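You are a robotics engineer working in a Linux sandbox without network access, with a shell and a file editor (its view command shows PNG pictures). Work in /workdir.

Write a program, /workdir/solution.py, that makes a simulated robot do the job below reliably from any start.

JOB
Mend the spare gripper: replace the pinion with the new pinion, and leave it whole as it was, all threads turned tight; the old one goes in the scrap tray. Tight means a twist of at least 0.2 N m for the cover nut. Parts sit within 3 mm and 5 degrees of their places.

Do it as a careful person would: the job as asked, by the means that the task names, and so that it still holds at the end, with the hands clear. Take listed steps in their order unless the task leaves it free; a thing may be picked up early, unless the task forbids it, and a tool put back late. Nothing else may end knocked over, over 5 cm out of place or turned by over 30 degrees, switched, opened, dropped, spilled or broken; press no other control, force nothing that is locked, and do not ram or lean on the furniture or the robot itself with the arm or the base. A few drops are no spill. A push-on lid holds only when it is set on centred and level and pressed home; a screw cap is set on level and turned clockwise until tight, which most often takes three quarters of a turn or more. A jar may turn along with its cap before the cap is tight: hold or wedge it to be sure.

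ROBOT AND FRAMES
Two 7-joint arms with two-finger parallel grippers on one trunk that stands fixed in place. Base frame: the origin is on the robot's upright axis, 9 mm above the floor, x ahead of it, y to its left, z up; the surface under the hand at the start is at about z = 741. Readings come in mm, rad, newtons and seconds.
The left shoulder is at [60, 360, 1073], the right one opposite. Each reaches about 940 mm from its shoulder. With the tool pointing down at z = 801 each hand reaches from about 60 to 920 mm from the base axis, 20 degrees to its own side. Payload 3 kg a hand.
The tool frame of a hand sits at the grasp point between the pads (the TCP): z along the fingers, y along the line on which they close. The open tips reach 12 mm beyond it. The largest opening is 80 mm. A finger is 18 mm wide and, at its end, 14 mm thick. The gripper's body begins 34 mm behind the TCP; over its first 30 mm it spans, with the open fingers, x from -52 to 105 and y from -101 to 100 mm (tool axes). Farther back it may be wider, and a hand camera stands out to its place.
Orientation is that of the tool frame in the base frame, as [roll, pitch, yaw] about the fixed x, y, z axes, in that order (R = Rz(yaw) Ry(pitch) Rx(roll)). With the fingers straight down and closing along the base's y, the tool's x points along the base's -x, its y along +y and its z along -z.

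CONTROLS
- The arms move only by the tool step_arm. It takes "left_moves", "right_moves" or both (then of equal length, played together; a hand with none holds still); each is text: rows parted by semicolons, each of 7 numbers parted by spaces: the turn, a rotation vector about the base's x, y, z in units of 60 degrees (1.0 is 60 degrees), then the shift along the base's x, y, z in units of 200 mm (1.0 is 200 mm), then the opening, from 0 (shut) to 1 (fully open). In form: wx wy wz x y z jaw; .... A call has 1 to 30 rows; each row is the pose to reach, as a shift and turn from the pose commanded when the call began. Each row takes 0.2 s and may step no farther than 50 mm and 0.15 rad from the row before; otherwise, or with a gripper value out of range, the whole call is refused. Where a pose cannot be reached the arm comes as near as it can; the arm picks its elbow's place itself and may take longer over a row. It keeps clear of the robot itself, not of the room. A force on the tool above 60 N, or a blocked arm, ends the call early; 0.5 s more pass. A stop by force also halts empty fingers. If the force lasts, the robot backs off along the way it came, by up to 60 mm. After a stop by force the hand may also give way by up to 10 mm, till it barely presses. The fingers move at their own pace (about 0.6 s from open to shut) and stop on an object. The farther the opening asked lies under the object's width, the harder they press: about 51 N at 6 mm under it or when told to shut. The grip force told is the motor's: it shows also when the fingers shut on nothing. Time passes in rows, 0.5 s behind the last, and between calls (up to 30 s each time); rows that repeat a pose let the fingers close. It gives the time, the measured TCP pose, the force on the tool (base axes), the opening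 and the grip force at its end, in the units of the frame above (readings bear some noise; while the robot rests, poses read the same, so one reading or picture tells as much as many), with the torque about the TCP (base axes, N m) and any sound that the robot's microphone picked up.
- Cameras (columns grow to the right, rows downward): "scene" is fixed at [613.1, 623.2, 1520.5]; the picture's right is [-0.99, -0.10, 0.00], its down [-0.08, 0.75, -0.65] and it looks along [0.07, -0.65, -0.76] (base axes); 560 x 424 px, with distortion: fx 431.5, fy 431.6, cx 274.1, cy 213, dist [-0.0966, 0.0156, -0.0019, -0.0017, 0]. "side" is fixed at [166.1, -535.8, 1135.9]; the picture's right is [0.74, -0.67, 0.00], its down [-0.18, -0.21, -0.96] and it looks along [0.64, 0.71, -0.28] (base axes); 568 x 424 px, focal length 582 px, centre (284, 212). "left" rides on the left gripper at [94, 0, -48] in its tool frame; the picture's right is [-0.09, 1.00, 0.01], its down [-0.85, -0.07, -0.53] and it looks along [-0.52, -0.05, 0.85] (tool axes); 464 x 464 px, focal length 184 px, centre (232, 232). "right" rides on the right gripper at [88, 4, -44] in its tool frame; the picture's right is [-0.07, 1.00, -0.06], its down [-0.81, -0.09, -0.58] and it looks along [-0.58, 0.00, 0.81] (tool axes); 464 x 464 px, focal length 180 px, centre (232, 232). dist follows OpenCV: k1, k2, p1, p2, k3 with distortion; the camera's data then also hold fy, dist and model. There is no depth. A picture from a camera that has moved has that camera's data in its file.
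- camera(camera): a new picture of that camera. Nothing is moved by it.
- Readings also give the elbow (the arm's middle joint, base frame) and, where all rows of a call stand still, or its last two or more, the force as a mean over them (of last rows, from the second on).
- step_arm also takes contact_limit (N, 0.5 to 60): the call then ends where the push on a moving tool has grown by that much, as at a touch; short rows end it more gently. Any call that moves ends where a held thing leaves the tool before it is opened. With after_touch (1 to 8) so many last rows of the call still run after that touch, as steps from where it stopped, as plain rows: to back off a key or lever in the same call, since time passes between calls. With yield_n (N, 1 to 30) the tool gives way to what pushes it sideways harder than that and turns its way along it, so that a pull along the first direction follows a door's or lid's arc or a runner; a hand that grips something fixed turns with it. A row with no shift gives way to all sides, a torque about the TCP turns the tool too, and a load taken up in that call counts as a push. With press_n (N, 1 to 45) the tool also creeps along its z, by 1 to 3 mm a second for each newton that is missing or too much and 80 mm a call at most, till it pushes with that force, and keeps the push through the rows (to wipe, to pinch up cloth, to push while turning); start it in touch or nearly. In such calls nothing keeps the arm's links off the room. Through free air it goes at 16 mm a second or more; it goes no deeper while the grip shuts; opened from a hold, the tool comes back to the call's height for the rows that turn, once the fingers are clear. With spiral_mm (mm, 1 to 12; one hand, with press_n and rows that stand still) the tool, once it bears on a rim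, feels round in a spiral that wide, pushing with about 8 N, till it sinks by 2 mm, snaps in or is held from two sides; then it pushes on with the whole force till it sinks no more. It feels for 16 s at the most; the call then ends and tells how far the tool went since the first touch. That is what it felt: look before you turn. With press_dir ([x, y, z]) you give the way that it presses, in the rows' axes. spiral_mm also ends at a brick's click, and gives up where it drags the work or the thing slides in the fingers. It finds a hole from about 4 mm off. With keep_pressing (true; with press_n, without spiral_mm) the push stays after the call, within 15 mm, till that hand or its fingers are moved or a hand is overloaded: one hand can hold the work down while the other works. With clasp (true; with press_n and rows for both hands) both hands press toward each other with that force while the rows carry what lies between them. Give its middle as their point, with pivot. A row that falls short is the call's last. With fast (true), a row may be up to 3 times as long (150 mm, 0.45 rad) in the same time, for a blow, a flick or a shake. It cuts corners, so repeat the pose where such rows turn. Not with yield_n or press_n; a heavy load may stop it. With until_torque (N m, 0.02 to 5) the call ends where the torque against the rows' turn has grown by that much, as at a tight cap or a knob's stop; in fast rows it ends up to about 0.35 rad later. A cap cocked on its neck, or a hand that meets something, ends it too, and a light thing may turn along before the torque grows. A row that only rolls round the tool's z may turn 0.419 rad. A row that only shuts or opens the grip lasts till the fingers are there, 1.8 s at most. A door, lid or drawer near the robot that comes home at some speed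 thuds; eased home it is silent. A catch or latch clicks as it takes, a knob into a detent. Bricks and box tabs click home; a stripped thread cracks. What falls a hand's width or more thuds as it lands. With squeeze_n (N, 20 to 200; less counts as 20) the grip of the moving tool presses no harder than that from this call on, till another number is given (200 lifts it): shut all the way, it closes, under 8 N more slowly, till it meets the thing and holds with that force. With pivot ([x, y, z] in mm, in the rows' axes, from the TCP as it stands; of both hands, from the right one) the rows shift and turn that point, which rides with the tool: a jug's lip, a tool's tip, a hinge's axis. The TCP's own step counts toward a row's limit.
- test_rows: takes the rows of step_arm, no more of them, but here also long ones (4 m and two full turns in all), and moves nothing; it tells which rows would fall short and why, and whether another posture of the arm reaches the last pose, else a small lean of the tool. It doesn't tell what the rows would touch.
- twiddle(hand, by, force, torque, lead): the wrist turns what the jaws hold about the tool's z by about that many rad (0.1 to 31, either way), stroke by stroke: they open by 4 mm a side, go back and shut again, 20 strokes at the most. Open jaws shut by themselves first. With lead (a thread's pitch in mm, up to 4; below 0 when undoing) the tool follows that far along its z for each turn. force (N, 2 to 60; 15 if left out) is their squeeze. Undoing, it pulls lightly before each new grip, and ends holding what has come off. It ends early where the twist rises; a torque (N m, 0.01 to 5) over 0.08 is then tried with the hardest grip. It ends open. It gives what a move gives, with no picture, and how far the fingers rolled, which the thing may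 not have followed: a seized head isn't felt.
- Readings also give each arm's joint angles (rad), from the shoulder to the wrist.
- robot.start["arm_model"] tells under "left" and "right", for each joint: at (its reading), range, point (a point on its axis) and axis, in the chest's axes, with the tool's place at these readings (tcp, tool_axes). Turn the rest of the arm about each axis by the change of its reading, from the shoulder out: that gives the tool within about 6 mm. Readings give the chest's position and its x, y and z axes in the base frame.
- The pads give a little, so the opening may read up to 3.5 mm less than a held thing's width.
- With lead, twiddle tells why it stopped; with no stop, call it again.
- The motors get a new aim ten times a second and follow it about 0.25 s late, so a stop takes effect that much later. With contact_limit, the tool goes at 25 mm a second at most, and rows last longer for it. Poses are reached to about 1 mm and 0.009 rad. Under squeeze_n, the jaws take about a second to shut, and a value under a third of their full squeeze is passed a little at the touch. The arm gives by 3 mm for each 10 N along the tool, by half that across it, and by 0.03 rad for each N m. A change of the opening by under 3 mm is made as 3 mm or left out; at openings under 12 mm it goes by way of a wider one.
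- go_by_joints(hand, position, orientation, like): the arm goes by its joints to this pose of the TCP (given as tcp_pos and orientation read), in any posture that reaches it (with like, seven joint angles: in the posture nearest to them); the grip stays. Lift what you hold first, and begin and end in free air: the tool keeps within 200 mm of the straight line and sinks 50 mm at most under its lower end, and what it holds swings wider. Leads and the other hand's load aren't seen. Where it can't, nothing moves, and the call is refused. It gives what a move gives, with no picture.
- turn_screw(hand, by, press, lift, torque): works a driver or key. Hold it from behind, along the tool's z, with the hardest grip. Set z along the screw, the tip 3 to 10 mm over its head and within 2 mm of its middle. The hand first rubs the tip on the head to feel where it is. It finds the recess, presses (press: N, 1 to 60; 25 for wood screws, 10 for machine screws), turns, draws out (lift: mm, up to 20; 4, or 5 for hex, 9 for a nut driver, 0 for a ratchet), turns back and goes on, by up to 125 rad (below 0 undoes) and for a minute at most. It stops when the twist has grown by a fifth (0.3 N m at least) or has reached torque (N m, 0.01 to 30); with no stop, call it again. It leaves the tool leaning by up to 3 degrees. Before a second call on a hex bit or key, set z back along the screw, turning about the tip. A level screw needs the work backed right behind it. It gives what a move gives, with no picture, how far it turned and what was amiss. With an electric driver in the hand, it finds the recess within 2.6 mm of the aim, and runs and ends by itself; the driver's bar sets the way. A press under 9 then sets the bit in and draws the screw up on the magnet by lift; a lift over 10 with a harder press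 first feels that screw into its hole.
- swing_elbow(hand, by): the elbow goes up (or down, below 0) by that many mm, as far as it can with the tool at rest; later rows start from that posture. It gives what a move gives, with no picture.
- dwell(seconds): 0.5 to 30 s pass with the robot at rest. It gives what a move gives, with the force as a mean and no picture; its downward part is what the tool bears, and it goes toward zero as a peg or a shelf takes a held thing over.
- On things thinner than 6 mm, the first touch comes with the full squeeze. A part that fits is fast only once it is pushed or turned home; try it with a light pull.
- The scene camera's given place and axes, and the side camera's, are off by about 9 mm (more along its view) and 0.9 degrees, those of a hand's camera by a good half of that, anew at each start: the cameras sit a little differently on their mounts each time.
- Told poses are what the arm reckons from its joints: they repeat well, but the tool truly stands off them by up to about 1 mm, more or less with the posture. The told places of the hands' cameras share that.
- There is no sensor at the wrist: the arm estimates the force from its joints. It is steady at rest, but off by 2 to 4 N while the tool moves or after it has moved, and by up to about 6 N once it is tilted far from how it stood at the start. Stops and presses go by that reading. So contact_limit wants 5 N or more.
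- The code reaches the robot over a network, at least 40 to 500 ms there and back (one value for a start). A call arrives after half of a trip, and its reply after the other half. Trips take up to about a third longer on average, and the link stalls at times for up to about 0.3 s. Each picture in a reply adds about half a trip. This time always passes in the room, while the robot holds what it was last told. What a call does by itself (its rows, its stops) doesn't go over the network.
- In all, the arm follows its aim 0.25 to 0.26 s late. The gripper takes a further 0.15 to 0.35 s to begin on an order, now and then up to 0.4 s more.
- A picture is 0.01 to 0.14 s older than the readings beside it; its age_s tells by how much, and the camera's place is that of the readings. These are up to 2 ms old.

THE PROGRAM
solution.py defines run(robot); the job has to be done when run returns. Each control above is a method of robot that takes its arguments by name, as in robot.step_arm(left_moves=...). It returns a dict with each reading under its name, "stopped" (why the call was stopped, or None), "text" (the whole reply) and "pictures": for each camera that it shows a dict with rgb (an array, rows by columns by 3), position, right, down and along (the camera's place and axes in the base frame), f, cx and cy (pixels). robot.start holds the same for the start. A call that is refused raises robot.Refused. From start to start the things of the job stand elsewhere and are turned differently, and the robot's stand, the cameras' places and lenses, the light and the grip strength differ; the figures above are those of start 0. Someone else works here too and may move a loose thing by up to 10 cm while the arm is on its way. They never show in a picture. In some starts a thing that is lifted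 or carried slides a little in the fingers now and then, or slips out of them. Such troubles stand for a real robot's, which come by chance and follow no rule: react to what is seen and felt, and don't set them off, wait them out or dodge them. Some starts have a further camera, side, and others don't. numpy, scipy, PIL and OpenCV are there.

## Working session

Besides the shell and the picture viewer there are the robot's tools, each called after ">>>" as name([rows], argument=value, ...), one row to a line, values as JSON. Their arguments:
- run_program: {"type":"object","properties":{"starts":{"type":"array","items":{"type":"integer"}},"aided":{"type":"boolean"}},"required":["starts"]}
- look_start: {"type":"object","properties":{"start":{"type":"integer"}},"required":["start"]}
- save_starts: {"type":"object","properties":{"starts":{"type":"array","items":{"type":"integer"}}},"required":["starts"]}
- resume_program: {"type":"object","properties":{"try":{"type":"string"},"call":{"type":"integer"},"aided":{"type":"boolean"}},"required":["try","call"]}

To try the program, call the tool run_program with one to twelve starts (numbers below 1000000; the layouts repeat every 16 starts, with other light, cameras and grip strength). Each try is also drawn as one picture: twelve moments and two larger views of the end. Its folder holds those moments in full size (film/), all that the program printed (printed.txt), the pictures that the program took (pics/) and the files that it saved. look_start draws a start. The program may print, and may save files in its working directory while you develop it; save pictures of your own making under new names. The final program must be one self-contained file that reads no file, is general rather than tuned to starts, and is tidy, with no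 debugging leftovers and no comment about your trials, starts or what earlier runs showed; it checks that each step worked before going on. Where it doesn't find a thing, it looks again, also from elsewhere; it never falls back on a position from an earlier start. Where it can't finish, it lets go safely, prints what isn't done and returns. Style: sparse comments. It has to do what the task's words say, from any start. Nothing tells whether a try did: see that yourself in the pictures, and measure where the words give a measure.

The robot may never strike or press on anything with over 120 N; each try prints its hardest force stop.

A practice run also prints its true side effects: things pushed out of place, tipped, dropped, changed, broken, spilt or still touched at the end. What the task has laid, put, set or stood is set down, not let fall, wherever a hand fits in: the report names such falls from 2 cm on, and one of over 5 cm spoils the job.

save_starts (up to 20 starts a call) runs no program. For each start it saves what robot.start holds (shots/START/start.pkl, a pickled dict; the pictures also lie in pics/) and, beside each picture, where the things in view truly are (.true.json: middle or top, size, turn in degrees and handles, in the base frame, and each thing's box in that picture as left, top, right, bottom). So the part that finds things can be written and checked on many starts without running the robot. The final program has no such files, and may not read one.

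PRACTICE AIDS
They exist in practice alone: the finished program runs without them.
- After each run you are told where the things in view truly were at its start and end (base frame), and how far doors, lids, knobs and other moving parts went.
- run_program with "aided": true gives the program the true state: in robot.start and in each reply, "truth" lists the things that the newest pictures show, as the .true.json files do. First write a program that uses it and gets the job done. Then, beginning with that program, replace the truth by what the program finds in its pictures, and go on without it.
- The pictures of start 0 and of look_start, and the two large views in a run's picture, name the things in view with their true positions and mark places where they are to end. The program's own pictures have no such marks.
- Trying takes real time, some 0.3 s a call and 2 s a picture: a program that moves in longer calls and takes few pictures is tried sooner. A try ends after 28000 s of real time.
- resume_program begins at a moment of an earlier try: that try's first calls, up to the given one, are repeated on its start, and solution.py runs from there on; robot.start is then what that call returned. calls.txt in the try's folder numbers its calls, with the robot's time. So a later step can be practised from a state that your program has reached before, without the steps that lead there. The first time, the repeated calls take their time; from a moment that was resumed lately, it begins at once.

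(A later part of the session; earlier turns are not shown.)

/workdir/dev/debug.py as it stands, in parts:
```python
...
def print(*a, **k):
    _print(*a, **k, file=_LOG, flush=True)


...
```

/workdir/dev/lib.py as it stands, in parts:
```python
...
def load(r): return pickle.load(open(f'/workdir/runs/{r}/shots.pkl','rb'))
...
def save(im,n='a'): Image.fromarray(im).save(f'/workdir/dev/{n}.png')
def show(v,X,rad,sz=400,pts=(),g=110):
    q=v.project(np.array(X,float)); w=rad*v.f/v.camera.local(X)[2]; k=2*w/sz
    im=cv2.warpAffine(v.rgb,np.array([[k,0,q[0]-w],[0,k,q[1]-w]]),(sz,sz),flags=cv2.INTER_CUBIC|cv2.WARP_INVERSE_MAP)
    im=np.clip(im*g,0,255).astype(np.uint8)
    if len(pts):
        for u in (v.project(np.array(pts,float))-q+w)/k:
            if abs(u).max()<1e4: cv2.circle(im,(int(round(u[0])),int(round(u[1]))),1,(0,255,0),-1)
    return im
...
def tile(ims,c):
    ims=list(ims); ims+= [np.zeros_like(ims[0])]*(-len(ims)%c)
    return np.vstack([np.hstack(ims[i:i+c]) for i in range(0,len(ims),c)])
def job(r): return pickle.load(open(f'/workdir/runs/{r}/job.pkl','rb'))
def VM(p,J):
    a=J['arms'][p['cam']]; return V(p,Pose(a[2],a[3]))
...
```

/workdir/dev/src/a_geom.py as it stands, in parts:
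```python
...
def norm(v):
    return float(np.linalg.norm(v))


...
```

```bash
cd /workdir/dev && cat src/f_job.py build.py debug.py tracelist.py lib.py ed.py tru.py x_drop.py
```

```text
# ---------------------------------------------------------------- the repair

class Repair(Bench):
    def place_on(self, arm, y, z):
        """A pose on the gripper's middle line, as this arm has measured it."""
        return arm.frame * Pose(vec(0, y, z) * self.scale)

    def look_around(self):
        cover, *nuts = self.survey()
        self.cover = Cover("cover", self.scale, cover)
        self.nuts = {side: Nut(f"{name} cover nut", self.scale, pose)
                     for side, name, pose in zip((-1, 1), ("right", "left"), nuts)}
        self.old = Pinion("old pinion", self.scale, self.frame.shifted(PINION_SEAT * self.scale * UP))
        self.new = Pinion("new pinion", self.scale, None)
        self.parts = [self.cover, *self.nuts.values(), self.old, self.new]
        self.find_tray()
        self.find(self.new)

    # ------------------------------------------------------------ nuts

    def strokes(self, arm, nut, foot):
        """The lean, and the yaws between which the hand turns a nut; at both the open fingers miss the knob."""
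        outward = arm.outward(foot)
        for swing, leans in ((1.2, (0,)), (0.8, np.arange(0, 0.41, 0.04))):
            low, high = min(outward - swing, self.frame.yaw - 0.6), max(outward + swing, self.frame.yaw + 0.6)
            for lean in leans:
                if all(arm.reaches(nut.grasp(foot, yaw, lean)) for yaw in (low, high)):
                    return lean, low, high
        raise Failed(f"the {nut.name} is out of reach")

    def regrip(self, arm, nut, tool, squeeze=200):
        above = tool.shifted(15 * UP)
        arm.move(arm.aim.shifted(15 * UP), above, tool, step=8)
        arm.shut(squeeze)
        if abs(arm.width - nut.waist * self.scale) > 4:
            raise Failed(f"the {nut.name} is not between the fingers")

    def screw(self, arm, foot, angle):
        """Turns the gripped nut about its stud, following the thread; gives the rise."""
        start, count = arm.aim, math.ceil(abs(angle) / 0.13)
        arm.play([Pose(foot + UP * PITCH * a / math.tau, about_z(a)) * start.shifted(-foot)
                  for a in np.linspace(0, angle, count + 1)[1:]])
        return PITCH * wrap(arm.aim.yaw - start.yaw) / math.tau

    def let_go(self, arm, nut):
        """Opens the fingers; gives the tightening twist that they held."""
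        loaded = arm.reading("torque")[2]
        arm.set_jaw(nut.opening)
        return loaded - arm.reading("torque")[2]

    def remove_nut(self, side):
        nut = self.nuts[side]
        arm = self.nearest_arm(nut.pose.p)
        seat = self.place_on(arm, side * STUD, NUT_SEAT).p
        lift = self.frame.local(nut.pose.p)[2] - NUT_SEAT * self.scale
        lean, low, high = self.strokes(arm, nut, seat)
        self.travel(arm, nut.grasp(seat + (lift + 20) * UP, low, lean), jaw=nut.opening)
        for _ in range(30):
            self.regrip(arm, nut, nut.grasp(seat + lift * UP, low, lean))
            lift = min(lift + self.screw(arm, seat, high - low), NUT_TRAVEL * self.scale)
            held = arm.aim
            if not arm.touch(held.shifted(9 * UP), 8):
                print("OFF after %.1f turns" % ((_ + 1) * (high - low) / 6.283))
                arm.part, arm.grip = nut, held.inverse() * Pose(seat + NUT_TRAVEL * self.scale * UP)
                arm.seen = nut.fit_held(arm.look(), arm.grip)
                return self.put_aside(arm)
            arm.play([held])
            arm.set_jaw(nut.opening)
        raise Failed(f"the {nut.name} does not come off")

    def fit_nut(self, side):
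        nut = self.nuts[side]
        arm = self.nearest_arm(self.frame((0, side * STUD, 0)))
        seat = self.place_on(arm, side * STUD, NUT_SEAT).p
        self.pick(nut, seat, arm)
        lift = NUT_TRAVEL * self.scale
        tool = self.bring(arm, Pose(seat + lift * UP), 12)
        self.lower(arm, tool)
        lean, low, high = self.strokes(arm, nut, seat)
        arm.part = None
        arm.set_jaw(nut.opening)
        firm = 0
        for _ in range(30):
            self.regrip(arm, nut, nut.grasp(seat + lift * UP, high, lean))
            lift = max(lift + self.screw(arm, seat, low - high), 0)
            twist = self.let_go(arm, nut)
            print("%.2f" % twist, end=" ")
            firm += twist > 0.27
            if firm == 3:
                break
        print("TWIST", arm.name, "%.2f" % (high - low), lean)
        nut.pose = Pose(seat)
        arm.move(arm.aim.shifted(32 * UP))
        arm.look()

    # ------------------------------------------------------------ cover and pinions

    def take_out(self, part, height, destination=None):
        places = [part.pose.p] + ([] if destination is None else [destination])
        arm = self.nearest_arm(*places)
        part.pose = self.place_on(arm, 0, height)
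        tool = self.best_grasp(arm, part, self.lean_for(arm, part, places))
        self.travel(arm, tool.shifted(32 * UP), jaw=part.opening)
        arm.look()
        if not any(self.grip(arm, part, tool) for _ in range(3)):
            raise Failed(f"the {part.name} could not be gripped")
        if arm.touch(tool.shifted(22 * UP), 40, 3):
            raise Failed(f"the {part.name} is stuck")
        return arm

    def remove_cover(self):
        self.put_aside(self.take_out(self.cover, 0))

    def scrap_pinion(self):
        floor = at_height(self.tray[0].p, self.table + 4)
        arm = self.take_out(self.old, PINION_SEAT, floor)
        self.set_down(arm, floor)
        arm.look()

    def fit_pinion(self):
        arm = self.pick(self.new, self.frame.p)
        tool = self.bring(arm, self.place_on(arm, 0, PINION_SEAT), 30)
        if self.lower(arm, tool) > 3:
            arm.play([arm.aim] * 3, press_n=10, spiral_mm=3, press_dir=[0, 0, -1])
        self.release(arm)
        arm.look()

    def fit_cover(self):
        arm = self.pick(self.cover, self.frame.p)
        tool = self.bring(arm, self.place_on(arm, 0, 0), 24)
        if self.lower(arm, tool) > 3:
            arm.play([arm.aim] * 3, press_n=10, spiral_mm=3, press_dir=[0, 0, -1])
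        self.release(arm)
        arm.look()


def run(robot):
    job = Repair(robot)
    job.look_around()
    job.remove_nut(-1)
    job.remove_nut(1)
    job.remove_cover()
    job.scrap_pinion()
    job.fit_pinion()
    job.fit_cover()
    job.fit_nut(-1)
    job.fit_nut(1)
    for arm in job.arms:
        job.retire(arm)
import glob,sys
src=''.join(open(f).read() for f in sorted(glob.glob('/workdir/dev/src/*.py')))
if 'final' not in sys.argv:
    src+='\n'+open('/workdir/dev/tracelist.py').read()+open('/workdir/dev/debug.py').read()
    for f in sys.argv[1:]: src+=open('/workdir/dev/'+f).read()
compile(src,'s','exec'); open('/workdir/solution.py','w').write(src); print(len(src.split('\n')),'lines')


# ================================================================ development only
import pickle, time, traceback
np.set_printoptions(suppress=True, precision=1, linewidth=200)
_D = {"n": 0, "truth": {}, "shots": [], "depth": 0}


def _f(v):
    if isinstance(v, Pose):
        return "P(%s %s)" % (np.round(v.p, 1), np.round(Rotation.from_matrix(v.R if v.R[2, 2] > 0 else v.R @ FLIP).as_euler("xyz", degrees=True), 1))
    if isinstance(v, (Arm, Part)):
        return v.name
    if isinstance(v, View):
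        return "V%s" % getattr(v, "n", "")
    if isinstance(v, (list, tuple)):
        return "[" + ", ".join(_f(a) for a in v[:8]) + "]"
    if isinstance(v, float):
        return "%.2f" % v
    if isinstance(v, np.ndarray):
        return np.array2string(v, precision=2 if v.size and np.abs(v).max() < 5 else 1) if v.size < 20 else "arr"
    if callable(v):
        return getattr(v, "__name__", "fn")
    return str(v)


_LOG = open("log.txt", "w")
_print = print


def print(*a, **k):
    _print(*a, **k, file=_LOG, flush=True)


def _log(*a):
    print("%4d" % _D["n"], " " * _D["depth"], *a)


def _trace(owner, name, enter=True, args=True):
    fn = getattr(owner, name) if owner else globals()[name]

    def wrapped(*a, **k):
        shown = ", ".join(_f(v) for v in a if not isinstance(v, Bench)) if args else ""
        if enter:
            _log(">", name, shown, "t=%.0f" % _D.get("t", 0))
        _D["depth"] += 1
        try:
            out = fn(*a, **k)
        except Exception as e:
            _log("!", name, repr(e))
            raise
        finally:
            _D["depth"] -= 1
        if out is not None or not enter:
            _log("<", name, "" if enter else shown, "=", _f(out))
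        return out
    wrapped.__name__ = name
    if owner:
        setattr(owner, name, wrapped)
    else:
        globals()[name] = wrapped


_call = Rig.call


def _dcall(self, control, **k):
    o = _call(self, control, **k)
    _D["n"] += 1
    if _D["n"] > 2500 or time.time() - _D.setdefault("t0", time.time()) > 3000:
        raise RuntimeError("WATCHDOG calls")
    _D["t"] = o.get("t", _D.get("t", 0))
    _D["reply"] = o
    extra = [l for l in o["text"].split("\n") if l.strip() and not l.startswith(("left_", "right_", "chest", "t:")) and "joints allow" not in l]
    if control != "camera" and (extra or o["stopped"]):
        h = "left" if "left_moves" in k else "right"
        _log("  ~", h, {a: b for a, b in k.items() if "moves" not in a}, " | ".join(extra).replace("the force on the tool changed by as much as was asked; the commanded pose now lies on the row's line, as far along as the tool got", "touch")[:330], o.get(h + "_tcp_pos"), "F", o.get(h + "_force"), "T", o.get(h + "_torque"), "w", o.get(h + "_width"))
    return o


Rig.call = _dcall
_look = Arm.look


def _dlook(self):
    v = _look(self)
    o = _D["reply"]
    v.n = len(_D["shots"])
    p = dict(o["pictures"][self.name])
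    p.update(cam=self.name, tcp=v.tool.p, R=v.tool.R, width=v.width, truth=o.get("truth"), call=_D["n"],
             mount=self.mount and (self.mount.p, self.mount.R), part=self.part and self.part.name, grip=self.part and (self.grip.p, self.grip.R))
    _D["shots"].append(p)
    news = []
    for t in o.get("truth") or []:
        if "centre" in t:
            key = (t["name"], tuple(t["centre"]), t["yaw"], t.get("tilt"))
            if key not in _D["truth"]:
                _D["truth"][key] = 1
                rel = v.tool.local(t["centre"])
                news.append("%s %s y%s t%s" % (t["name"], [int(c) for c in t["centre"]], int(t["yaw"]), t.get("tilt")) + (" rel%s" % np.round(rel, 1) if norm(rel) < 30 else ""))
    if news:
        _log("  TRUE V%d" % v.n, "; ".join(news))
    return v


Arm.look = _dlook
for _n in TRACE_IN:
    for _c in (Bench, Repair):
        if _n in vars(_c):
            _trace(_c, _n)
for _n in TRACE_OUT:
    for _c in (Bench, Repair, Part, Pinion, Nut, Cover, Arm):
        if _n in vars(_c):
            _trace(_c, _n, False, _n not in ("fit",))
    if _n in globals():
        _trace(None, _n, False, False)
_run, _init = run, Bench.__init__


def _dinit(self, robot):
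    _D["job"] = self
    _init(self, robot)


Bench.__init__ = _dinit


def run(robot):
    t0 = time.process_time()
    try:
        import signal

        def _alarm(*a):
            raise RuntimeError("WATCHDOG")
        signal.signal(signal.SIGVTALRM, _alarm)
        signal.setitimer(signal.ITIMER_VIRTUAL, 900)
    except Exception as e:
        _print("no watchdog", e)
    try:
        _run(robot)
    except Exception:
        print("CRASH", traceback.format_exc()[-1500:])
        _print("CRASH", traceback.format_exc().strip().split("\n")[-1][:150])
    j = _D["job"]
    print("END calls", _D["n"], "pics", len(_D["shots"]), "t", _D.get("t"), "cpu %.0f" % (time.process_time() - t0))
    pickle.dump(_D["shots"], open("shots.pkl", "wb"))
    pickle.dump({"scale": j.scale, "table": j.table, "frame": j.frame and (j.frame.p, j.frame.R),
                 "arms": {a.name: a.frame and (a.frame.p, a.frame.R, a.mount.p, a.mount.R) for a in j.arms}}, open("job.pkl", "wb"))
TRACE_IN = "find find_tray remove_nut fit_nut remove_cover scrap_pinion fit_pinion fit_cover pick".split()
TRACE_OUT = "spot_work calibrate sightings free_spot best_grasp grip bring lower fit fit_held fit_standing_pinion spot_tray strokes".split()
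import glob,pickle,sys,time
import numpy as np
np.set_printoptions(suppress=True,precision=2,linewidth=220)
exec(''.join(open(f).read() for f in sorted(glob.glob('/workdir/dev/src/*.py'))))
from PIL import Image
def load(r): return pickle.load(open(f'/workdir/runs/{r}/shots.pkl','rb'))
def V(p,mount=None): return View(p,Pose(p['tcp'],p['R']),p['width'],mount)
def save(im,n='a'): Image.fromarray(im).save(f'/workdir/dev/{n}.png')
def show(v,X,rad,sz=400,pts=(),g=110):
    q=v.project(np.array(X,float)); w=rad*v.f/v.camera.local(X)[2]; k=2*w/sz
    im=cv2.warpAffine(v.rgb,np.array([[k,0,q[0]-w],[0,k,q[1]-w]]),(sz,sz),flags=cv2.INTER_CUBIC|cv2.WARP_INVERSE_MAP)
    im=np.clip(im*g,0,255).astype(np.uint8)
    if len(pts):
        for u in (v.project(np.array(pts,float))-q+w)/k:
            if abs(u).max()<1e4: cv2.circle(im,(int(round(u[0])),int(round(u[1]))),1,(0,255,0),-1)
    return im
def cpts(v,parts,s,m=3): return np.vstack([parts[i][1](contour(v,parts,i,s,m)[0]*s) for i in range(len(parts))])
def tile(ims,c):
    ims=list(ims); ims+= [np.zeros_like(ims[0])]*(-len(ims)%c)
    return np.vstack([np.hstack(ims[i:i+c]) for i in range(0,len(ims),c)])
def job(r): return pickle.load(open(f'/workdir/runs/{r}/job.pkl','rb'))
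def VM(p,J):
    a=J['arms'][p['cam']]; return V(p,Pose(a[2],a[3]))
def thing(S,name):
    for p in S:
        for t in p['truth'] or []:
            if t['name']==name: return t

def sub(p,*pairs):
    p='/workdir/dev/src/'+p; s=open(p).read()
    for a,b in pairs:
        assert s.count(a)==1,(p,a,s.count(a))
        s=s.replace(a,b)
    open(p,'w').write(s)
def cut(p,a,b,new):
    p='/workdir/dev/src/'+p; s=open(p).read()
    assert s.count(a)==1,(p,a,s.count(a))
    i=s.index(a); j=s.index(b,i+1) if b else len(s)
    open(p,'w').write(s[:i]+new+s[j:])
import json,glob,pickle
def truth(i):
    seen={}
    for f in glob.glob(f'/workdir/shots/{i}/pics/*.true.json'):
        for t in json.load(open(f))['things']: seen[(t['name'],str(t.get('centre',t.get('top'))))]=t
    return [t for k,t in sorted(seen.items())]
def start(i): return pickle.load(open(f'/workdir/shots/{i}/start.pkl','rb'))

def _true(job, name, near):
    best = None
    for cam in ("scene", "left", "right"):
        for t in job.rig.call("camera", camera=cam)["truth"]:
            if t["name"] == name and all(norm(vec(*t["centre"]) - c) > 6 for c in _D.setdefault("lying", [])):
                if best is None or norm(t["centre"] - near) < norm(best["centre"] - near):
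                    best = t
    return best


def _run(robot):
    job = Repair(robot)
    rng = np.random.default_rng(int(abs(robot.start["left_tcp_pos"][0]) * 10))
    job.look_around()
    _D["lying"] = [job.nuts[1].pose.p + 8.3 * UP]

    def drop(arm, goal):
        """Plays part of the carry and opens on the way."""
        part, play = arm.part, arm.play
        def cutplay(poses, **k):
            n = int(rng.integers(2, min(len(poses), 26) + 1)) if len(poses) > 2 else len(poses)
            high = [i for i, p in enumerate(poses[:26]) if p.p[2] > job.table + 55]
            if high: n = int(rng.choice(high)) + 1
            n = max(n - 1, 0)
            chunk = (poses + poses[-1:] * 3)[:n + 3]
            rows = [np.r_[turn_of(p.R @ arm.aim.R.T) * 3 / math.pi, (p.p - arm.aim.p) / 200, 0 if i < n else part.opening / 80] for i, p in enumerate(chunk)]
            job.rig.call("step_arm", **{arm.name + "_moves": "; ".join(" ".join("%.5f" % v for v in r) for r in rows)})
            arm.aim, arm.jaw = arm.pose, part.opening
        arm.play = cutplay
        job.travel(arm, Pose(goal, downward(job.frame.yaw)))
        del arm.play
        arm.part, part.pose = None, None
        at = arm.aim.p
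        arm.move(Pose(at_height(at, job.table + 200), arm.aim.R))
        job.rig.call("dwell", seconds=3)
        name = {"cover": "gear cover", "old pinion": "pinion", "new pinion": "new pinion"}.get(part.name, "cover nut")
        t = _true(job, name, at)
        if t is None:
            print("X", part.name, "LOST")
            return
        c = vec(*t["centre"])
        _D["lying"].append(c)
        a = job.nearest_arm(c)
        first = len(_D["shots"])
        for yaw, d in ((0, 130), (-1.2, 70), (0, 70), (1.2, 70)):
            job.look_at(a, c, d, yaw)
        print("X", part.name, "from", job.frame.local(at), "to", job.frame.local(c), "tilt", t["tilt"], "yaw", t["yaw"], "views", first)
        part.pose = Pose(c + (0, 0, 5))

    def aside(arm, arms=None):
        drop(arm, job.free_spot(arm.part, arm.aim.p, [arm]) + 32 * UP)
    job.put_aside = aside
    job.remove_nut(-1)
    job.remove_nut(1)
    job.remove_cover()
    try:
        drop(job.take_out(job.old, PINION_SEAT), job.frame((-30, 140, -20)))
    except Failed as e:
        print("X", e)
    drop(job.pick(job.new, job.frame.p), job.frame((-5, 0, 42)))
    arm = job.arms[1]
    spot = vec(450, -400, job.table)
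    job.travel(arm, Pose(spot + 120 * UP, downward(0)), jaw=30)
    for yaw, leans, x in ((0, (-30, -45, -55, -65, -75, 0), 450), (0, (20, 28, 36, 0), 680)):
        for l in leans:
            goal = Pose((x, -430, job.table + 75), about_z(yaw) @ turn((0, -math.radians(l), 0)) @ FLIP)
            arm.move(goal, jaw=30)
            arm.touch(goal.shifted(-70 * UP), 7, 3)
            print("X lean", l, "tcp height %.1f" % (arm.pose.p[2] - job.table), arm.reading("joint angles"))
            arm.move(goal)
```

View /workdir/start0/pics/000_side.png

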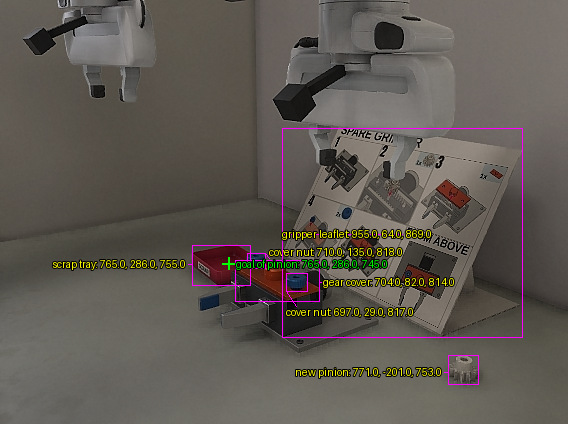

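```bash
cd /workdir && ls runs | tail -40; cat runs/017_start8/log.txt | cut -c1-260 | head -150; python -c "
import pickle
for d in pickle.load(open('/workdir/dev/drops.pkl','rb')): print(d)"
```

```text
014_start1
014_start10
014_start11
014_start3
014_start5
014_start6
014_start9
015_start2
016_start0
016_start1
016_start3
016_start9
017_start1
017_start10
017_start11
017_start12
017_start13
017_start2
017_start4
017_start5
017_start6
017_start7
017_start8
017_start9
018_start1
018_start13
018_start8
018_start9
019_start14
019_start15
019_start16
019_start17
019_start18
019_start19
019_start20
019_start21
019_start22
019_start23
019_start24
019_start27
   2  < spot_work  = P([698.2 -25.8 806. ] [0. 0. 6.])
   4     TRUE V0 new pinion [609, -225, 759] y150 t0; gear cover [697, -25, 817] y-84 t0; cover nut [692, 26, 821] y-84 t0; cover nut [702, -76, 821] y-84 t0; gripper leaflet [918, -134, 886] y-96 t0; scrap tray [613, 269, 761] y-65 t0
  19  < calibrate left, P([698.2 -25.8 806. ] [0. 0. 6.]) = [697.  -23.6 805.6   0.1   1.    0.2   0.5  -2.4  -0.6   1.5   0.    0.    0. ]
  36  < calibrate right, P([697.  -23.6 805.6] [0.  0.  6.1]) = [697.5 -24.  807.8   0.1   1.    0.1   0.2   2.9   1.8   6.4   0.    0.   -0. ]
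  36  > find_tray  t=53
  42   < spot_tray  = None
  42   < spot_tray  = [P([612.3 271.1 767.1] [ 0.   0.  24.9]), [49.8 57.4]]
  44   < spot_tray  = [P([613.1 270.2 767.1] [ 0.  0. 25.]), [48.8 57.4]]
  44  > find new pinion t=65
  51   < sightings new pinion, [V20, V21, V22] = [P([ 612.5 -224.6  761.1] [0. 0. 0.]), P([ 874.5 -150.6  761.1] [0. 0. 0.]), P([ 814.5 -248.6  761.1] [0. 0. 0.]), P([ 812.5 -274.6  761.1] [0. 0. 0.])]
  55   < fit_standing_pinion  = [P([ 610.5 -224.2  747.1] [ 0.  0. -0.]), [0.8  0.34 0.35]]
  55  > remove_nut -1 t=81
  55   < strokes right, right cover nut, [703.2 -75.4 813.6] = [0, -0.78, 1.62]
  60     ~ right {'contact_limit': 8} stopped in row 4 (right hand): touch [702.6, -75.8, 831.0] F [-2.1, 0.7, 0.4] T [-0.26, -0.11, 0.08] w 26.1
  66     ~ right {'contact_limit': 8} stopped in row 4 (right hand): touch [702.6, -75.5, 831.8] F [-2.3, 0.4, 2.4] T [-0.11, -0.25, 0.27] w 26.1
  72     ~ right {'contact_limit': 8} stopped in row 4 (right hand): touch [702.7, -75.8, 832.6] F [-5.3, 0.7, 1.9] T [-0.39, -0.62, 0.26] w 26.4
  78     ~ right {'contact_limit': 8} stopped in row 4 (right hand): touch [702.8, -75.7, 833.3] F [-2.8, 1.6, -0.3] T [-0.26, -0.23, -0.09] w 25.8
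  84     ~ right {'contact_limit': 8} stopped in row 1 (right hand): touch [702.9, -76.2, 833.5] F [-3.0, 2.0, 0.1] T [-0.18, -0.29, 0.17] w 26.4
  90     ~ right {'contact_limit': 8} stopped in row 5 (right hand): touch [702.8, -75.6, 834.0] F [-3.8, -0.6, 1.3] T [0.07, -0.26, 0.05] w 26.1
  96     ~ right {'contact_limit': 8} stopped in row 4 (right hand): touch [702.8, -75.9, 835.2] F [-2.7, 0.3, 0.2] T [-0.09, -0.14, 0.12] w 26.4
 102     ~ right {'contact_limit': 8} stopped in row 4 (right hand): touch [702.9, -76.2, 835.7] F [-4.2, -0.6, -0.1] T [-0.17, -0.05, 0.04] w 26.4
 108     ~ right {'contact_limit': 8} stopped in row 4 (right hand): touch [702.6, -75.7, 836.2] F [-4.5, 0.4, 0.8] T [-0.15, -0.23, 0.09] w 26.1
 114     ~ right {'contact_limit': 8} stopped in row 5 (right hand): touch [702.8, -75.9, 836.3] F [-4.5, -2.2, 0.7] T [-0.01, -0.24, 0.14] w 26.4
 120     ~ right {'contact_limit': 8} stopped in row 4 (right hand): touch [702.8, -76.2, 836.9] F [-5.1, -1.4, 0.1] T [-0.27, -0.19, 0.19] w 26.1
 126     ~ right {'contact_limit': 8} stopped in row 4 (right hand): touch [702.7, -75.8, 836.5] F [-3.2, 0.8, 0.2] T [-0.17, -0.23, 0.05] w 26.4
 132     ~ right {'contact_limit': 8} stopped in row 4 (right hand): touch [702.7, -76.0, 837.1] F [-2.4, -0.5, -0.1] T [-0.1, -0.1, 0.19] w 26.1
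 138     ~ right {'contact_limit': 8} stopped in row 4 (right hand): touch [702.8, -75.5, 836.3] F [-5.3, -0.2, 0.2] T [0.02, -0.29, 0.07] w 26.1
 144     ~ right {'contact_limit': 8} stopped in row 5 (right hand): touch [702.8, -76.0, 835.6] F [-4.8, -1.2, 1.0] T [-0.2, -0.25, 0.1] w 26.4
OFF after 6.1 turns
 151     TRUE V25 cover nut [703, -76, 837] y-42 t0 rel[0.5 0.2 8.6]
 151    < fit  = [P([702.6 -74.7 830.6] [-0.5 -0.1  0.3]), 0.84]
 151   < fit_held right cover nut, V25, P([-0.   0.  17.6] [ 0.  -0.  92.6]) = P([-0.8  0.6 15. ] [ 0.5 -0.1 92. ])
 151   < free_spot right cover nut, [703.2 -75.4 846. ], [right] = [ 702.2 -213.8  747.1]
 153      TRUE V26 cover nut [702, -214, 770] y-125 t0 rel[0.3 0.4 8.8]
 153     < fit  = [P([ 704.9 -213.1  762.6] [  0.9  -0.  -83.7]), 1.00]
 153    < fit_held right cover nut, V26, P([-0.   0.  17.6] [ 0.  -0.  92.6]) = P([-2.7  0.8 16.2] [-0.7  0.  92.7])
 153   < bring right, P([ 702.2 -213.8  747.1] [0.  0.  6.2]), 14 = P([ 702.2 -213.8  764.7] [ 0.  -0.   8.8])
 154      ~ right {'contact_limit': 6.0} stopped in row 14 (right hand): touch [703.2, -213.4, 764.5] F [-0.9, 1.2, 1.7] T [-0.05, 0.01, 0.08] w 25.8
 154   < lower right, P([ 702.2 -213.8  764.7] [ 0.  -0.   8.8]) = -0.22
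 156  > remove_nut 1 t=324
 156   < strokes left, left cover nut, [691.5  27.8 811.4] = [0, -1.68, 0.72]
 162     ~ left {'contact_limit': 8} stopped in row 4 (left hand): touch [690.5, 26.4, 828.9] F [0.3, -1.2, 1.2] T [-0.03, 0.33, 0.04] w 26.1
 168     ~ left {'contact_limit': 8} stopped in row 4 (left hand): touch [690.6, 26.8, 830.2] F [-0.3, -1.8, -0.3] T [-0.24, 0.0, 0.04] w 26.7
 174     ~ left {'contact_limit': 8} stopped in row 4 (left hand): touch [690.7, 26.7, 830.7] F [-3.8, -0.1, 1.3] T [-0.22, -0.23, -0.05] w 26.1
 180     ~ left {'contact_limit': 8} stopped in row 5 (left hand): touch [690.4, 26.4, 831.6] F [-2.0, -2.6, 0.6] T [0.04, -0.17, 0.04] w 26.4
 186     ~ left {'contact_limit': 8} stopped in row 3 (left hand): touch [690.7, 26.7, 832.0] F [-0.8, -1.8, 0.5] T [-0.14, 0.03, 0.14] w 26.4
 192     ~ left {'contact_limit': 8} stopped in row 5 (left hand): touch [691.0, 27.0, 832.3] F [-0.9, -0.3, -1.0] T [0.03, -0.06, 0.02] w 26.1
 198     ~ left {'contact_limit': 8} stopped in row 4 (left hand): touch [691.1, 27.0, 832.7] F [-0.6, -0.8, 0.5] T [0.02, -0.01, 0.17] w 26.4
 204     ~ left {'contact_limit': 8} stopped in row 4 (left hand): touch [691.0, 27.0, 834.0] F [-0.3, -2.3, 0.2] T [0.09, -0.04, -0.12] w 25.8
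 210     ~ left {'contact_limit': 8} stopped in row 4 (left hand): touch [690.2, 26.4, 834.4] F [-0.6, -0.6, 1.9] T [-0.11, 0.0, 0.15] w 26.4
 216     ~ left {'contact_limit': 8} stopped in row 5 (left hand): touch [690.7, 26.8, 834.8] F [-1.9, 0.0, 1.1] T [-0.35, 0.05, 0.18] w 26.1
 222     ~ left {'contact_limit': 8} stopped in row 4 (left hand): touch [690.9, 27.0, 834.8] F [-0.3, -0.7, -1.4] T [-0.06, 0.06, -0.02] w 26.1
 228     ~ left {'contact_limit': 8} stopped in row 4 (left hand): touch [690.6, 26.7, 835.1] F [-1.1, -2.0, -1.2] T [-0.15, 0.15, 0.11] w 26.4
 234     ~ left {'contact_limit': 8} stopped in row 4 (left hand): touch [690.7, 26.7, 834.7] F [-1.8, -0.6, -0.2] T [-0.15, -0.11, 0.03] w 25.8
 240     ~ left {'contact_limit': 8} stopped in row 4 (left hand): touch [690.7, 26.5, 834.5] F [-2.4, -1.5, -0.3] T [0.01, 0.1, 0.0] w 26.4
 246     ~ left {'contact_limit': 8} stopped in row 4 (left hand): touch [690.5, 26.7, 834.7] F [-2.4, -0.1, -0.1] T [-0.24, -0.08, 0.0] w 26.1
OFF after 6.1 turns
 253     TRUE V27 cover nut [692, 27, 837] y-43 t0 rel[ 0.  -1.1  6.4]; cover nut [701, -214, 756] y-125 t0
 253    < fit  = [P([691.3  28.1 828.6] [-0.4  0.1  0.2]), 0.82]
 253   < fit_held left cover nut, V27, P([ 0.   0.  17.7] [-0. -0. 41.]) = P([-0.1  0.2 14.8] [ 0.2  0.2 40.8])
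 253   < free_spot left cover nut, [691.6  27.8 843.8], [left] = [672.2 161.2 747.1]
 255      TRUE V28 cover nut [673, 161, 772] y-81 t0 rel[-0.7  0.1  6.7]
 255     < fit  = [P([672.3 161.3 763.7] [ -0.3   0.5 -38.3]), 0.82]
 255    < fit_held left cover nut, V28, P([ 0.   0.  17.7] [-0. -0. 41.]) = P([-0.   0.4 15. ] [ 0.4  0.4 40.8])
 255   < bring left, P([672.2 161.2 747.1] [0.  0.  6.2]), 14 = P([672.3 161.2 764.8] [0.  0.  2.2])
 256      ~ left {'contact_limit': 6.0} stopped in row 14 (left hand): touch [672.9, 161.2, 763.1] F [-0.4, 1.6, -0.3] T [-0.06, 0.09, 0.0] w 26.4
 256   < lower left, P([672.3 161.2 764.8] [0.  0.  2.2]) = -1.68
 258  > remove_cover  t=567
 258   < best_grasp right, cover, 0.00 = P([697.5 -24.  828.1] [0.  0.  6.4])
 261     TRUE V29 cover nut [674, 161, 756] y-81 t0
 265      TRUE V30 gear cover [697, -24, 817] y-84 t0 rel[ 0.7 -0.1 11.3]
 265     < fit  = [P([698.3 -23.2 807.8] [-0.   0.4  6.4]), 0.96]
 265    < fit_held cover, V30, P([ 0.2  0.  20.5] [-0.1  0.   0.2]) = P([-0.7  0.5 20.5] [-0.1  0.4  0.1])
 265   < grip right, cover, P([697.5 -24.  828.1] [0.  0.  6.4]) = True
 266   < free_spot cover, [697.5 -24.  850.1], [right] = [492.2  86.2 747.1]
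 268      TRUE V31 gear cover [492, 86, 771] y-84 t0 rel[ 1.  -0.6 11. ]
 268     < fit  = [P([493.3  87.5 761.7] [0.2 0.5 6.4]), 0.99]
 268    < fit_held cover, V31, P([ 0.2  0.  20.5] [-0.1  0.   0.2]) = P([-0.4  0.7 20.3] [-0.1  0.6  0.1])
 268   < bring right, P([492.2  86.2 747.1] [0.  0.  6.2]), 14 = P([492.5  86.3 767.6] [-0.1  0.   6.4])
 269      ~ right {'contact_limit': 6.0} stopped in row 12 (right hand): touch [493.1, 86.8, 769.1] F [-3.1, 1.7, -0.1] T [-0.03, -0.26, 0.1] w 30.9
 269   < lower right, P([492.5  86.3 767.6] [-0.1  0.   6.4]) = 1.54
 271  > scrap_pinion  t=591
 271   < best_grasp left, old pinion, 0.00 = P([697.  -23.6 818.1] [0.  0.  6.2])
 274     TRUE V32 gear cover [492, 86, 758] y-84 t0; pinion [697, -25, 804] y-84 t0
 278      TRUE V33 pinion [697, -24, 804] y-84 t0 rel[ 0.2 -0.4 13.9]
 278    < fit_held old pinion, V33, P([ 0.2  0.  25.7] [-0.1  0.1  0.1]) = None
 278   < grip left, old pinion, P([697.  -23.6 818.1] [0.  0.  6.2]) = True
 281      TRUE V34 pinion [613, 270, 777] y-83 t0 rel[ 0.2 -0.5 13.4]
 281    < fit_held old pinion, V34, P([ 0.2  0.  25.7] [-0.1  0.1  0.1]) = P([-1.4  0.1 26.1] [-0.2 -2.4  1.7])
 281   < bring left, P([613.1 270.2 751.1] [0.  0.  6.2]), 14 = P([613.2 270.2 776.8] [-0.1 -0.1  6.3])
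 282      ~ left {'contact_limit': 6.0} stopped in row 14 (left hand): touch [613.3, 270.2, 776.3] F [-0.4, 1.0, 1.3] T [-0.14, -0.12, -0.05] w 17.7
 282   < lower left, P([613.2 270.2 776.8] [-0.1 -0.1  6.3]) = -0.50
 285     TRUE V35 pinion [614, 270, 763] y-84 t0
 285  > fit_pinion  t=618
 285   > pick new pinion, [697.2 -23.8 806.7] t=618
 285    < best_grasp right, new pinion, 0.00 = P([ 610.5 -224.2  773. ] [0.  0.  6.2])
 288    < fit_standing_pinion  = [P([ 611.6 -224.8  747.1] [ 0.   0.  -1.8]), [0.79 0.24 0.33]]
 292     < fit_held new pinion, V37, P([ 0.4  0.  26. ] [-0.4  0.1  8. ]) = P([ 0.4  0.6 25.3] [-0.3  0.7  6.8])
 292    < grip right, new pinion, P([ 611.6 -224.8  773. ] [0.  0.  6.2]) = True
 292   < pick  = right
 294      TRUE V38 new pinion [695, -25, 836] y158 t0 rel[ 3.  -0.3 14.7]
 294    < fit_held new pinion, V38, P([ 0.4  0.  26. ] [-0.4  0.1  8. ]) = P([ 1.   0.6 24.5] [-0.5 -1.1  7.1])
 294   < bring right, P([697.5 -24.  794.4] [0.  0.  6.4]), 30 = P([697.8 -23.7 820.4] [-0.4 -0.1 14.4])
 295      ~ right {'contact_limit': 6.0} stopped in row 12 (right hand): touch [699.2, -23.9, 837.0] F [-1.9, -0.3, 1.6] T [0.03, -0.31, -0.03] w 17.4
 296      ~ right {'contact_limit': 6.0} stopped in row 16 (right hand): touch [699.1, -24.0, 818.8] F [1.0, -1.1, -0.1] T [0.06, -0.29, 0.15] w 17.4
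 296   < lower right, P([697.8 -23.7 820.4] [-0.4 -0.1 14.4]) = -1.62
 299     TRUE V39 new pinion [697, -25, 804] y158 t0
 299  > fit_cover  t=644
 299   > pick cover, [697.2 -23.8 806.7] t=644
 299    < best_grasp right, cover, 0.00 = P([492.9  86.8 767.4] [0.  0.  6.2])
 301    < fit  = [P([494.5  86.6 747.1] [0.  0.  6.2]), 0.82]
 305      < fit  = [P([493.5  87.1 749.1] [0.  0.6 6.3]), 0.99]
 305     < fit_held cover, V41, P([ 0.4  0.  19.6] [ 0.1 -0.2 -0.1]) = P([ 1.4  0.7 17.6] [ 0.1  0.4 -0.2])
 305    < grip right, cover, P([494.5  86.6 767.4] [0.  0.  6.2]) = True
 305   < pick  = right
 307      TRUE V42 gear cover [695, -25, 843] y-84 t0 rel[ 2.7 -0.3  8.1]
 307     < fit  = [P([696.3 -23.7 833.6] [-0.2  0.3  6.3]), 0.96]
 307    < fit_held cover, V42, P([ 0.4  0.  19.6] [ 0.1 -0.2 -0.1]) = P([ 1.3  0.8 17.5] [ 0.1  0.2 -0.1])
 307   < bring right, P([697.5 -24.  807.8] [0.  0.  6.4]), 24 = P([698.  -24.  827.4] [0.1 0.2 6.2])
 308      ~ right {'contact_limit': 6.0} stopped in row 17 (right hand): touch [698.7, -24.4, 828.1] F [-0.2, 0.7, -0.6] T [-0.03, -0.05, -0.04] w 31.2
 308   < lower right, P([698.  -24.  827.4] [0.1 0.2 6.2]) = 0.66
 311  > fit_nut -1 t=662
 311   > pick right cover nut, [703.2 -75.4 813.6], right t=662
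 311    < best_grasp right, right cover nut, 0.00 = P([ 703.3 -213.4  764.1] [0.  0.  6.2])
 313    < fit  = [P([ 704.5 -213.   747.1] [  0.    0.  -76.6]), 0.66]
 317       TRUE V45 cover nut [701, -214, 756] y-126 t0 rel[ 3.9 -0.2  8.1]
 317      < fit  = [P([ 704.4 -212.7  748.7] [  1.8  -0.2 -77.7]), 1.00]
 317     < fit_held right cover nut, V45, P([ 0.3  0.  17. ] [-0.1  0.1 82.8]) = P([ 0.4  0.7 15.4] [-1.9 -0.1 83.9])
 317    < grip right, right cover nut, P([ 704.5 -213.   764.1] [0.  0.  6.2]) = True
 317   < pick  = right
 319      TRUE V46 cover nut [701, -74, 840] y-169 t0 rel[ 3.  -0.5  8.8]
 319     < fit  = [P([703.8 -74.7 832.8] [   1.8   -0.  -120.4]), 0.95]
 319    < fit_held right cover nut, V46, P([ 0.3  0.  17. ] [-0.1  0.1 82.8]) = P([ 0.4  0.6 16. ] [-1.7 -0.1 83.6])
 319   < bring right, P([703.2 -75.4 819.4] [0. 0. 0.]), 12 = P([703.5 -75.6 836.4] [ -0.1   0.1 -37.2])
 320      ~ right {'contact_limit': 6.0} stopped in row 11 (right hand): touch [703.8, -75.5, 835.9] F [-3.4, 0.4, 2.5] T [0.09, -0.35, 0.15] w 26.1
 320   < lower right, P([703.5 -75.6 836.4] [ -0.1   0.1 -37.2]) = -0.46
 320   < strokes right, right cover nut, [703.2 -75.4 813.6] = [0, -0.78, 1.62]
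0.00 -0.05 0.03 0.02 0.11 -0.03 -0.04 -0.11 -0.03 -0.02 0.00 0.00 -0.01 -0.03 0.03 0.37 0.42 0.50 TWIST right 2.40 0
 395     TRUE V47 cover nut [702, -76, 821] y114 t0
 395  > fit_nut 1 t=899
 395   > pick left cover nut, [691.5  27.8 811.4], left t=899
 395    < best_grasp left, left cover nut, 0.00 = P([672.9 161.3 764.1] [0.  0.  6.2])
 398    < fit  = [P([673.8 161.5 747.1] [  0.    0.  -38.1]), 0.99]
 402      < fit  = [P([672.9 161.2 747.6] [ -0.2   0.2 -37.9]), 0.85]
 402     < fit_held left cover nut, V49, P([ 0.4  0.  16.4] [ 0.1  0.2 44.3]) = P([ 1.3 -0.1 15.9] [ 0.3  0.4 44.1])
 402    < grip left, left cover nut, P([673.8 161.5 764.1] [0.  0.  6.2]) = True
 402   < pick  = left
 404      TRUE V50 cover nut [691, 26, 838] y-118 t0 rel[ 0.3 -0.8  7.4]
 404     < fit  = [P([690.9  27.2 829.9] [ -0.2   0.2 -74.3]), 0.83]
 404    < fit_held left cover nut, V50, P([ 0.4  0.  16.4] [ 0.1  0.2 44.3]) = P([ 1.1  0.1 15.5] [ 0.5  0.7 43.9])
('019_start14', 'right cover nut', array([ 701.99725328, -140.00029184,  766.00295136]), 0, 108.0, 26)
('019_start15', 'right cover nut', array([ 615.95747701, -227.9890344 ,  761.04427737]), 46, 60.0, 26)
('019_start16', 'right cover nut', array([ 652.00966472, -110.03139044,  749.98089974]), 180, -126.0, 26)
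('019_start16', 'left cover nut', array([672.01442145, 197.00826451, 754.98089974]), 155, -145.0, 31)
('019_start16', 'cover', array([630.00735139, 195.0344192 , 779.98089974]), 24, -76.0, 37)
('019_start16', 'old pinion', array([779.97267329, 206.03133821, 752.98089974]), 0, 149.0, 43)
('019_start16', 'new pinion', array([720.02211432, -20.97361874, 760.98089974]), 0, 50.0, 49)
('019_start17', 'right cover nut', array([ 573.01112852, -215.98185299,  753.95713003]), 0, -11.0, 26)
('019_start17', 'left cover nut', array([562.03941348,  10.94959364, 759.95713003]), 90, 45.0, 31)
('019_start17', 'cover', array([ 549.98487223, -145.95527574,  802.95713003]), 0, -95.0, 37)
('019_start17', 'old pinion', array([ 650.04025031, -128.0320696 ,  805.95713003]), 107, 15.0, 43)
('019_start17', 'new pinion', array([800.02439224, -50.05048737, 762.95713003]), 90, 86.0, 49)
('019_start20', 'right cover nut', array([ 332.04496445, -626.04112169,  762.9934595 ]), 90, -121.0, 26)
('019_start20', 'left cover nut', array([506.9934342 ,  21.97360262, 756.9934595 ]), 180, -67.0, 31)
('019_start20', 'cover', array([ 577.04332181, -114.99319352,  759.9934595 ]), 0, -65.0, 37)
('019_start20', 'old pinion', array([653.98080159,  46.0286193 , 808.9934595 ]), 130, 66.0, 43)
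('019_start20', 'new pinion', array([491.97725239,   0.96754912, 762.9934595 ]), 126, -43.0, 49)
('019_start21', 'right cover nut', array([ 630.01392793, -274.95642194,  756.00301418]), 0, 135.0, 26)
('019_start22', 'right cover nut', array([ 649.04321061, -240.04244066,  760.03203248]), 180, -4.0, 26)
('019_start22', 'left cover nut', array([625.97399068, 100.03518444, 760.03203248]), 0, -14.0, 31)
('019_start22', 'cover', array([ 591.03187706, -154.97079333,  763.03203248]), 0, -94.0, 37)
('019_start22', 'old pinion', array([431.99818725, 199.04895966, 763.03203248]), 0, 81.0, 43)
('019_start22', 'new pinion', array([ 723.99350897, -200.98257921,  763.03203248]), 180, -12.0, 49)
('019_start23', 'right cover nut', array([ 704.96575876, -269.99284304,  750.04165493]), 180, 173.0, 26)
('019_start23', 'left cover nut', array([598.01807248,  30.99161237, 750.04165493]), 180, 162.0, 31)
('019_start24', 'right cover nut', array([ 642.9964703 , -383.01331627,  758.98466069]), 47, -68.0, 26)
('019_start27', 'right cover nut', array([ 656.00714343, -142.00093232,  767.96764267]), 180, 101.0, 26)
('019_start27', 'left cover nut', array([574.99658663, 151.01889582, 767.96764267]), 0, -130.0, 31)
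('019_start27', 'cover', array([463.03404231,  18.04691129, 770.96764267]), 180, -80.0, 37)
('019_start27', 'old pinion', array([637.98930397,  40.98304911, 821.96764267]), 91, -27.0, 43)
('019_start27', 'new pinion', array([504.04208474, -83.96559018, 770.96764267]), 0, 105.0, 49)
```

```bash
cd /workdir/dev && cat > t1.py <<'E'
from lib import *
D=pickle.load(open('drops.pkl','rb'))
ims=[]
for r,n,c,t,y,i in D:
    if n=='new pinion':
        S=load(r);J=job(r)
        for k in range(4): ims.append(show(VM(S[i+k],J),c,45,220))
save(tile(ims,8))
E
python t1.py
```

```text
(no output)
```

View /workdir/dev/a.png

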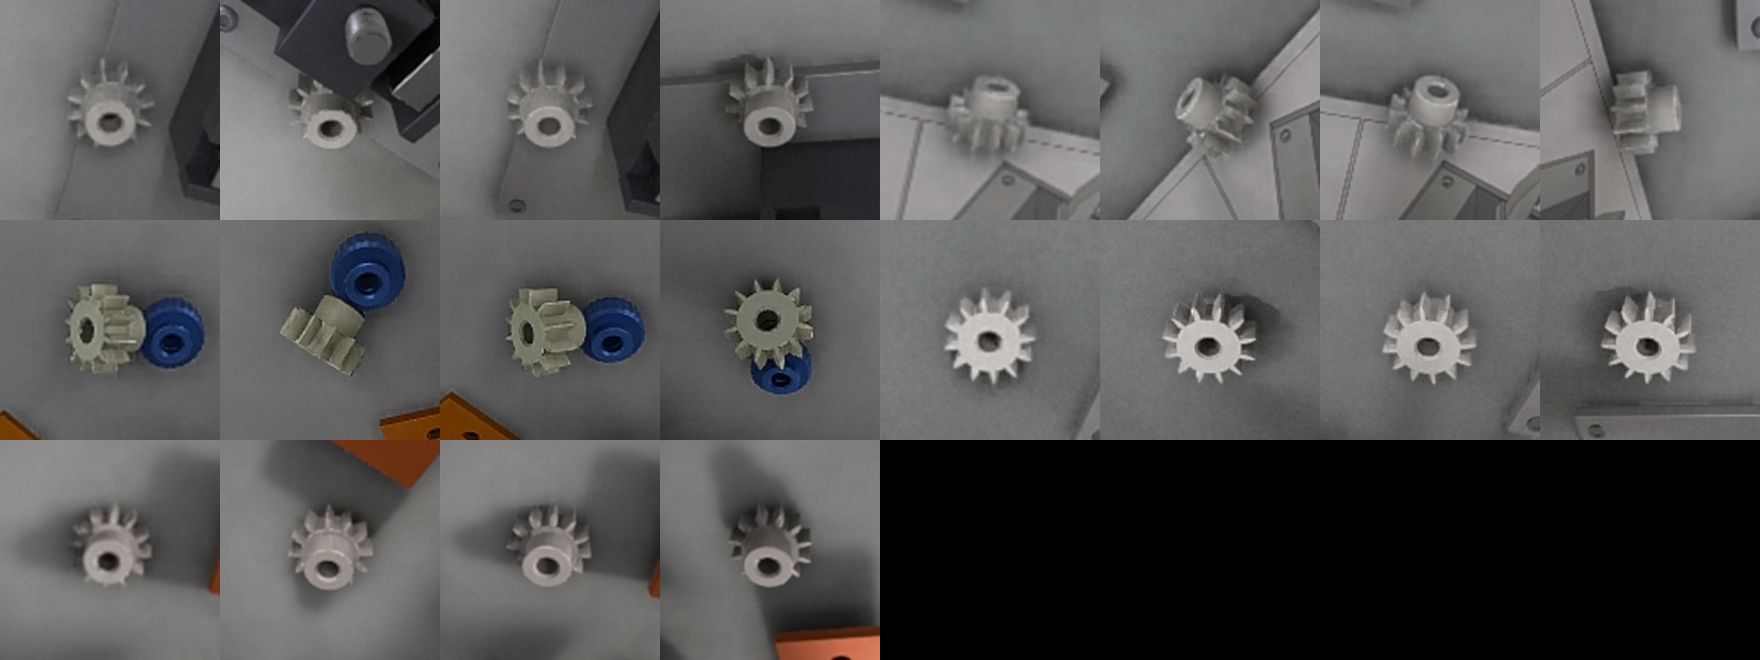

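```bash
cd /workdir/runs && for r in 017_start4 017_start5 017_start12; do echo == $r; grep -v "contact_limit': 8" $r/log.txt | grep -v '^  File\|^    \|^Traceback' | tail -7 | cut -c1-420; done; python - <<'E'
import re,glob,numpy as np
for f in sorted(glob.glob('/workdir/runs/01[679]*/log.txt')):
    last={}
    for l in open(f):
        m=re.search(r'fit_held (.*), V(\d+), (P\(.*\)) = P\(\[(.*)\] \[(.*)\]\)',l)
        if m:
            v=np.array([float(x) for x in (m[4]+' '+m[5]).split()])
            k=(m[1],m[3])
            if k in last:
                d=v-last[k]
                if np.linalg.norm(d[:3])>1.8 or abs(d[3:5]).max()>2.5: print(f.split('/')[-2],m[1],d.round(1))
            last[k]=v
E
```

```text
== 017_start4
 303      ~ right {} stopped in row 13 (right hand): the held thing left the tool; the commanded pose is now the measured one [657.6, -35.6, 849.7] F [-0.6, 1.5, -1.8] T [-0.08, -0.14, -0.09] w 0.0
 303    ! bring Dropped(<<run_path>.Arm object at 0x7f35b6bff250>)
 303   ! fit_nut Dropped(<<run_path>.Arm object at 0x7f35b6bff250>)
CRASH Traceback (most recent call last):
<run_path>.Dropped: <<run_path>.Arm object at 0x7f35b6bff250>

END calls 303 pics 46 t 674.6 cpu 5
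== 017_start5
 238      ~ right {} stopped in row 8 (right hand): the held thing left the tool; the commanded pose is now the measured one [661.2, -220.9, 844.5] F [0.4, -1.6, 0.0] T [0.28, 0.06, -0.08] w 0.0
 238    ! bring Dropped(<<run_path>.Arm object at 0x7f5a0f887250>)
 238   ! fit_nut Dropped(<<run_path>.Arm object at 0x7f5a0f887250>)
CRASH Traceback (most recent call last):
<run_path>.Dropped: <<run_path>.Arm object at 0x7f5a0f887250>

END calls 238 pics 46 t 491.2 cpu 5
== 017_start12
 241   < grip left, cover, P([713.3   3.3 823.4] [0.  0.  4.3]) = True
 242     ~ left {'contact_limit': 40} stopped in row 7 (left hand): the held thing left the tool; the commanded pose is now the measured one [713.3, 3.4, 841.6] F [0.8, -0.5, -0.3] T [-0.13, 0.19, -0.01] w 0.0
 242   ! remove_cover Dropped(<<run_path>.Arm object at 0x7efc817fd7f0>)
CRASH Traceback (most recent call last):
<run_path>.Dropped: <<run_path>.Arm object at 0x7efc817fd7f0>

END calls 242 pics 31 t 517.7 cpu 4
017_start10 old pinion [-2.1  0.2  0.9 -0.7 -4.2 -0.1]
017_start13 new pinion [ 1.3  0.1 -0.1  2.9  0.8 -4. ]
017_start4 new pinion [ 1.5  0.1  0.2 -1.1  5.   1.5]
017_start6 new pinion [ 1.7  0.4  1.1 -0.5  5.3 -3.1]
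017_start7 left cover nut [ 1.6  0.1 -0.9  3.1 -0.2 -0.6]
017_start8 right cover nut [-1.9  0.2  1.2 -1.2  0.1  0.7]
017_start9 right cover nut [-1.1  0.1  1.7  3.7  4.1 -0.2]
```

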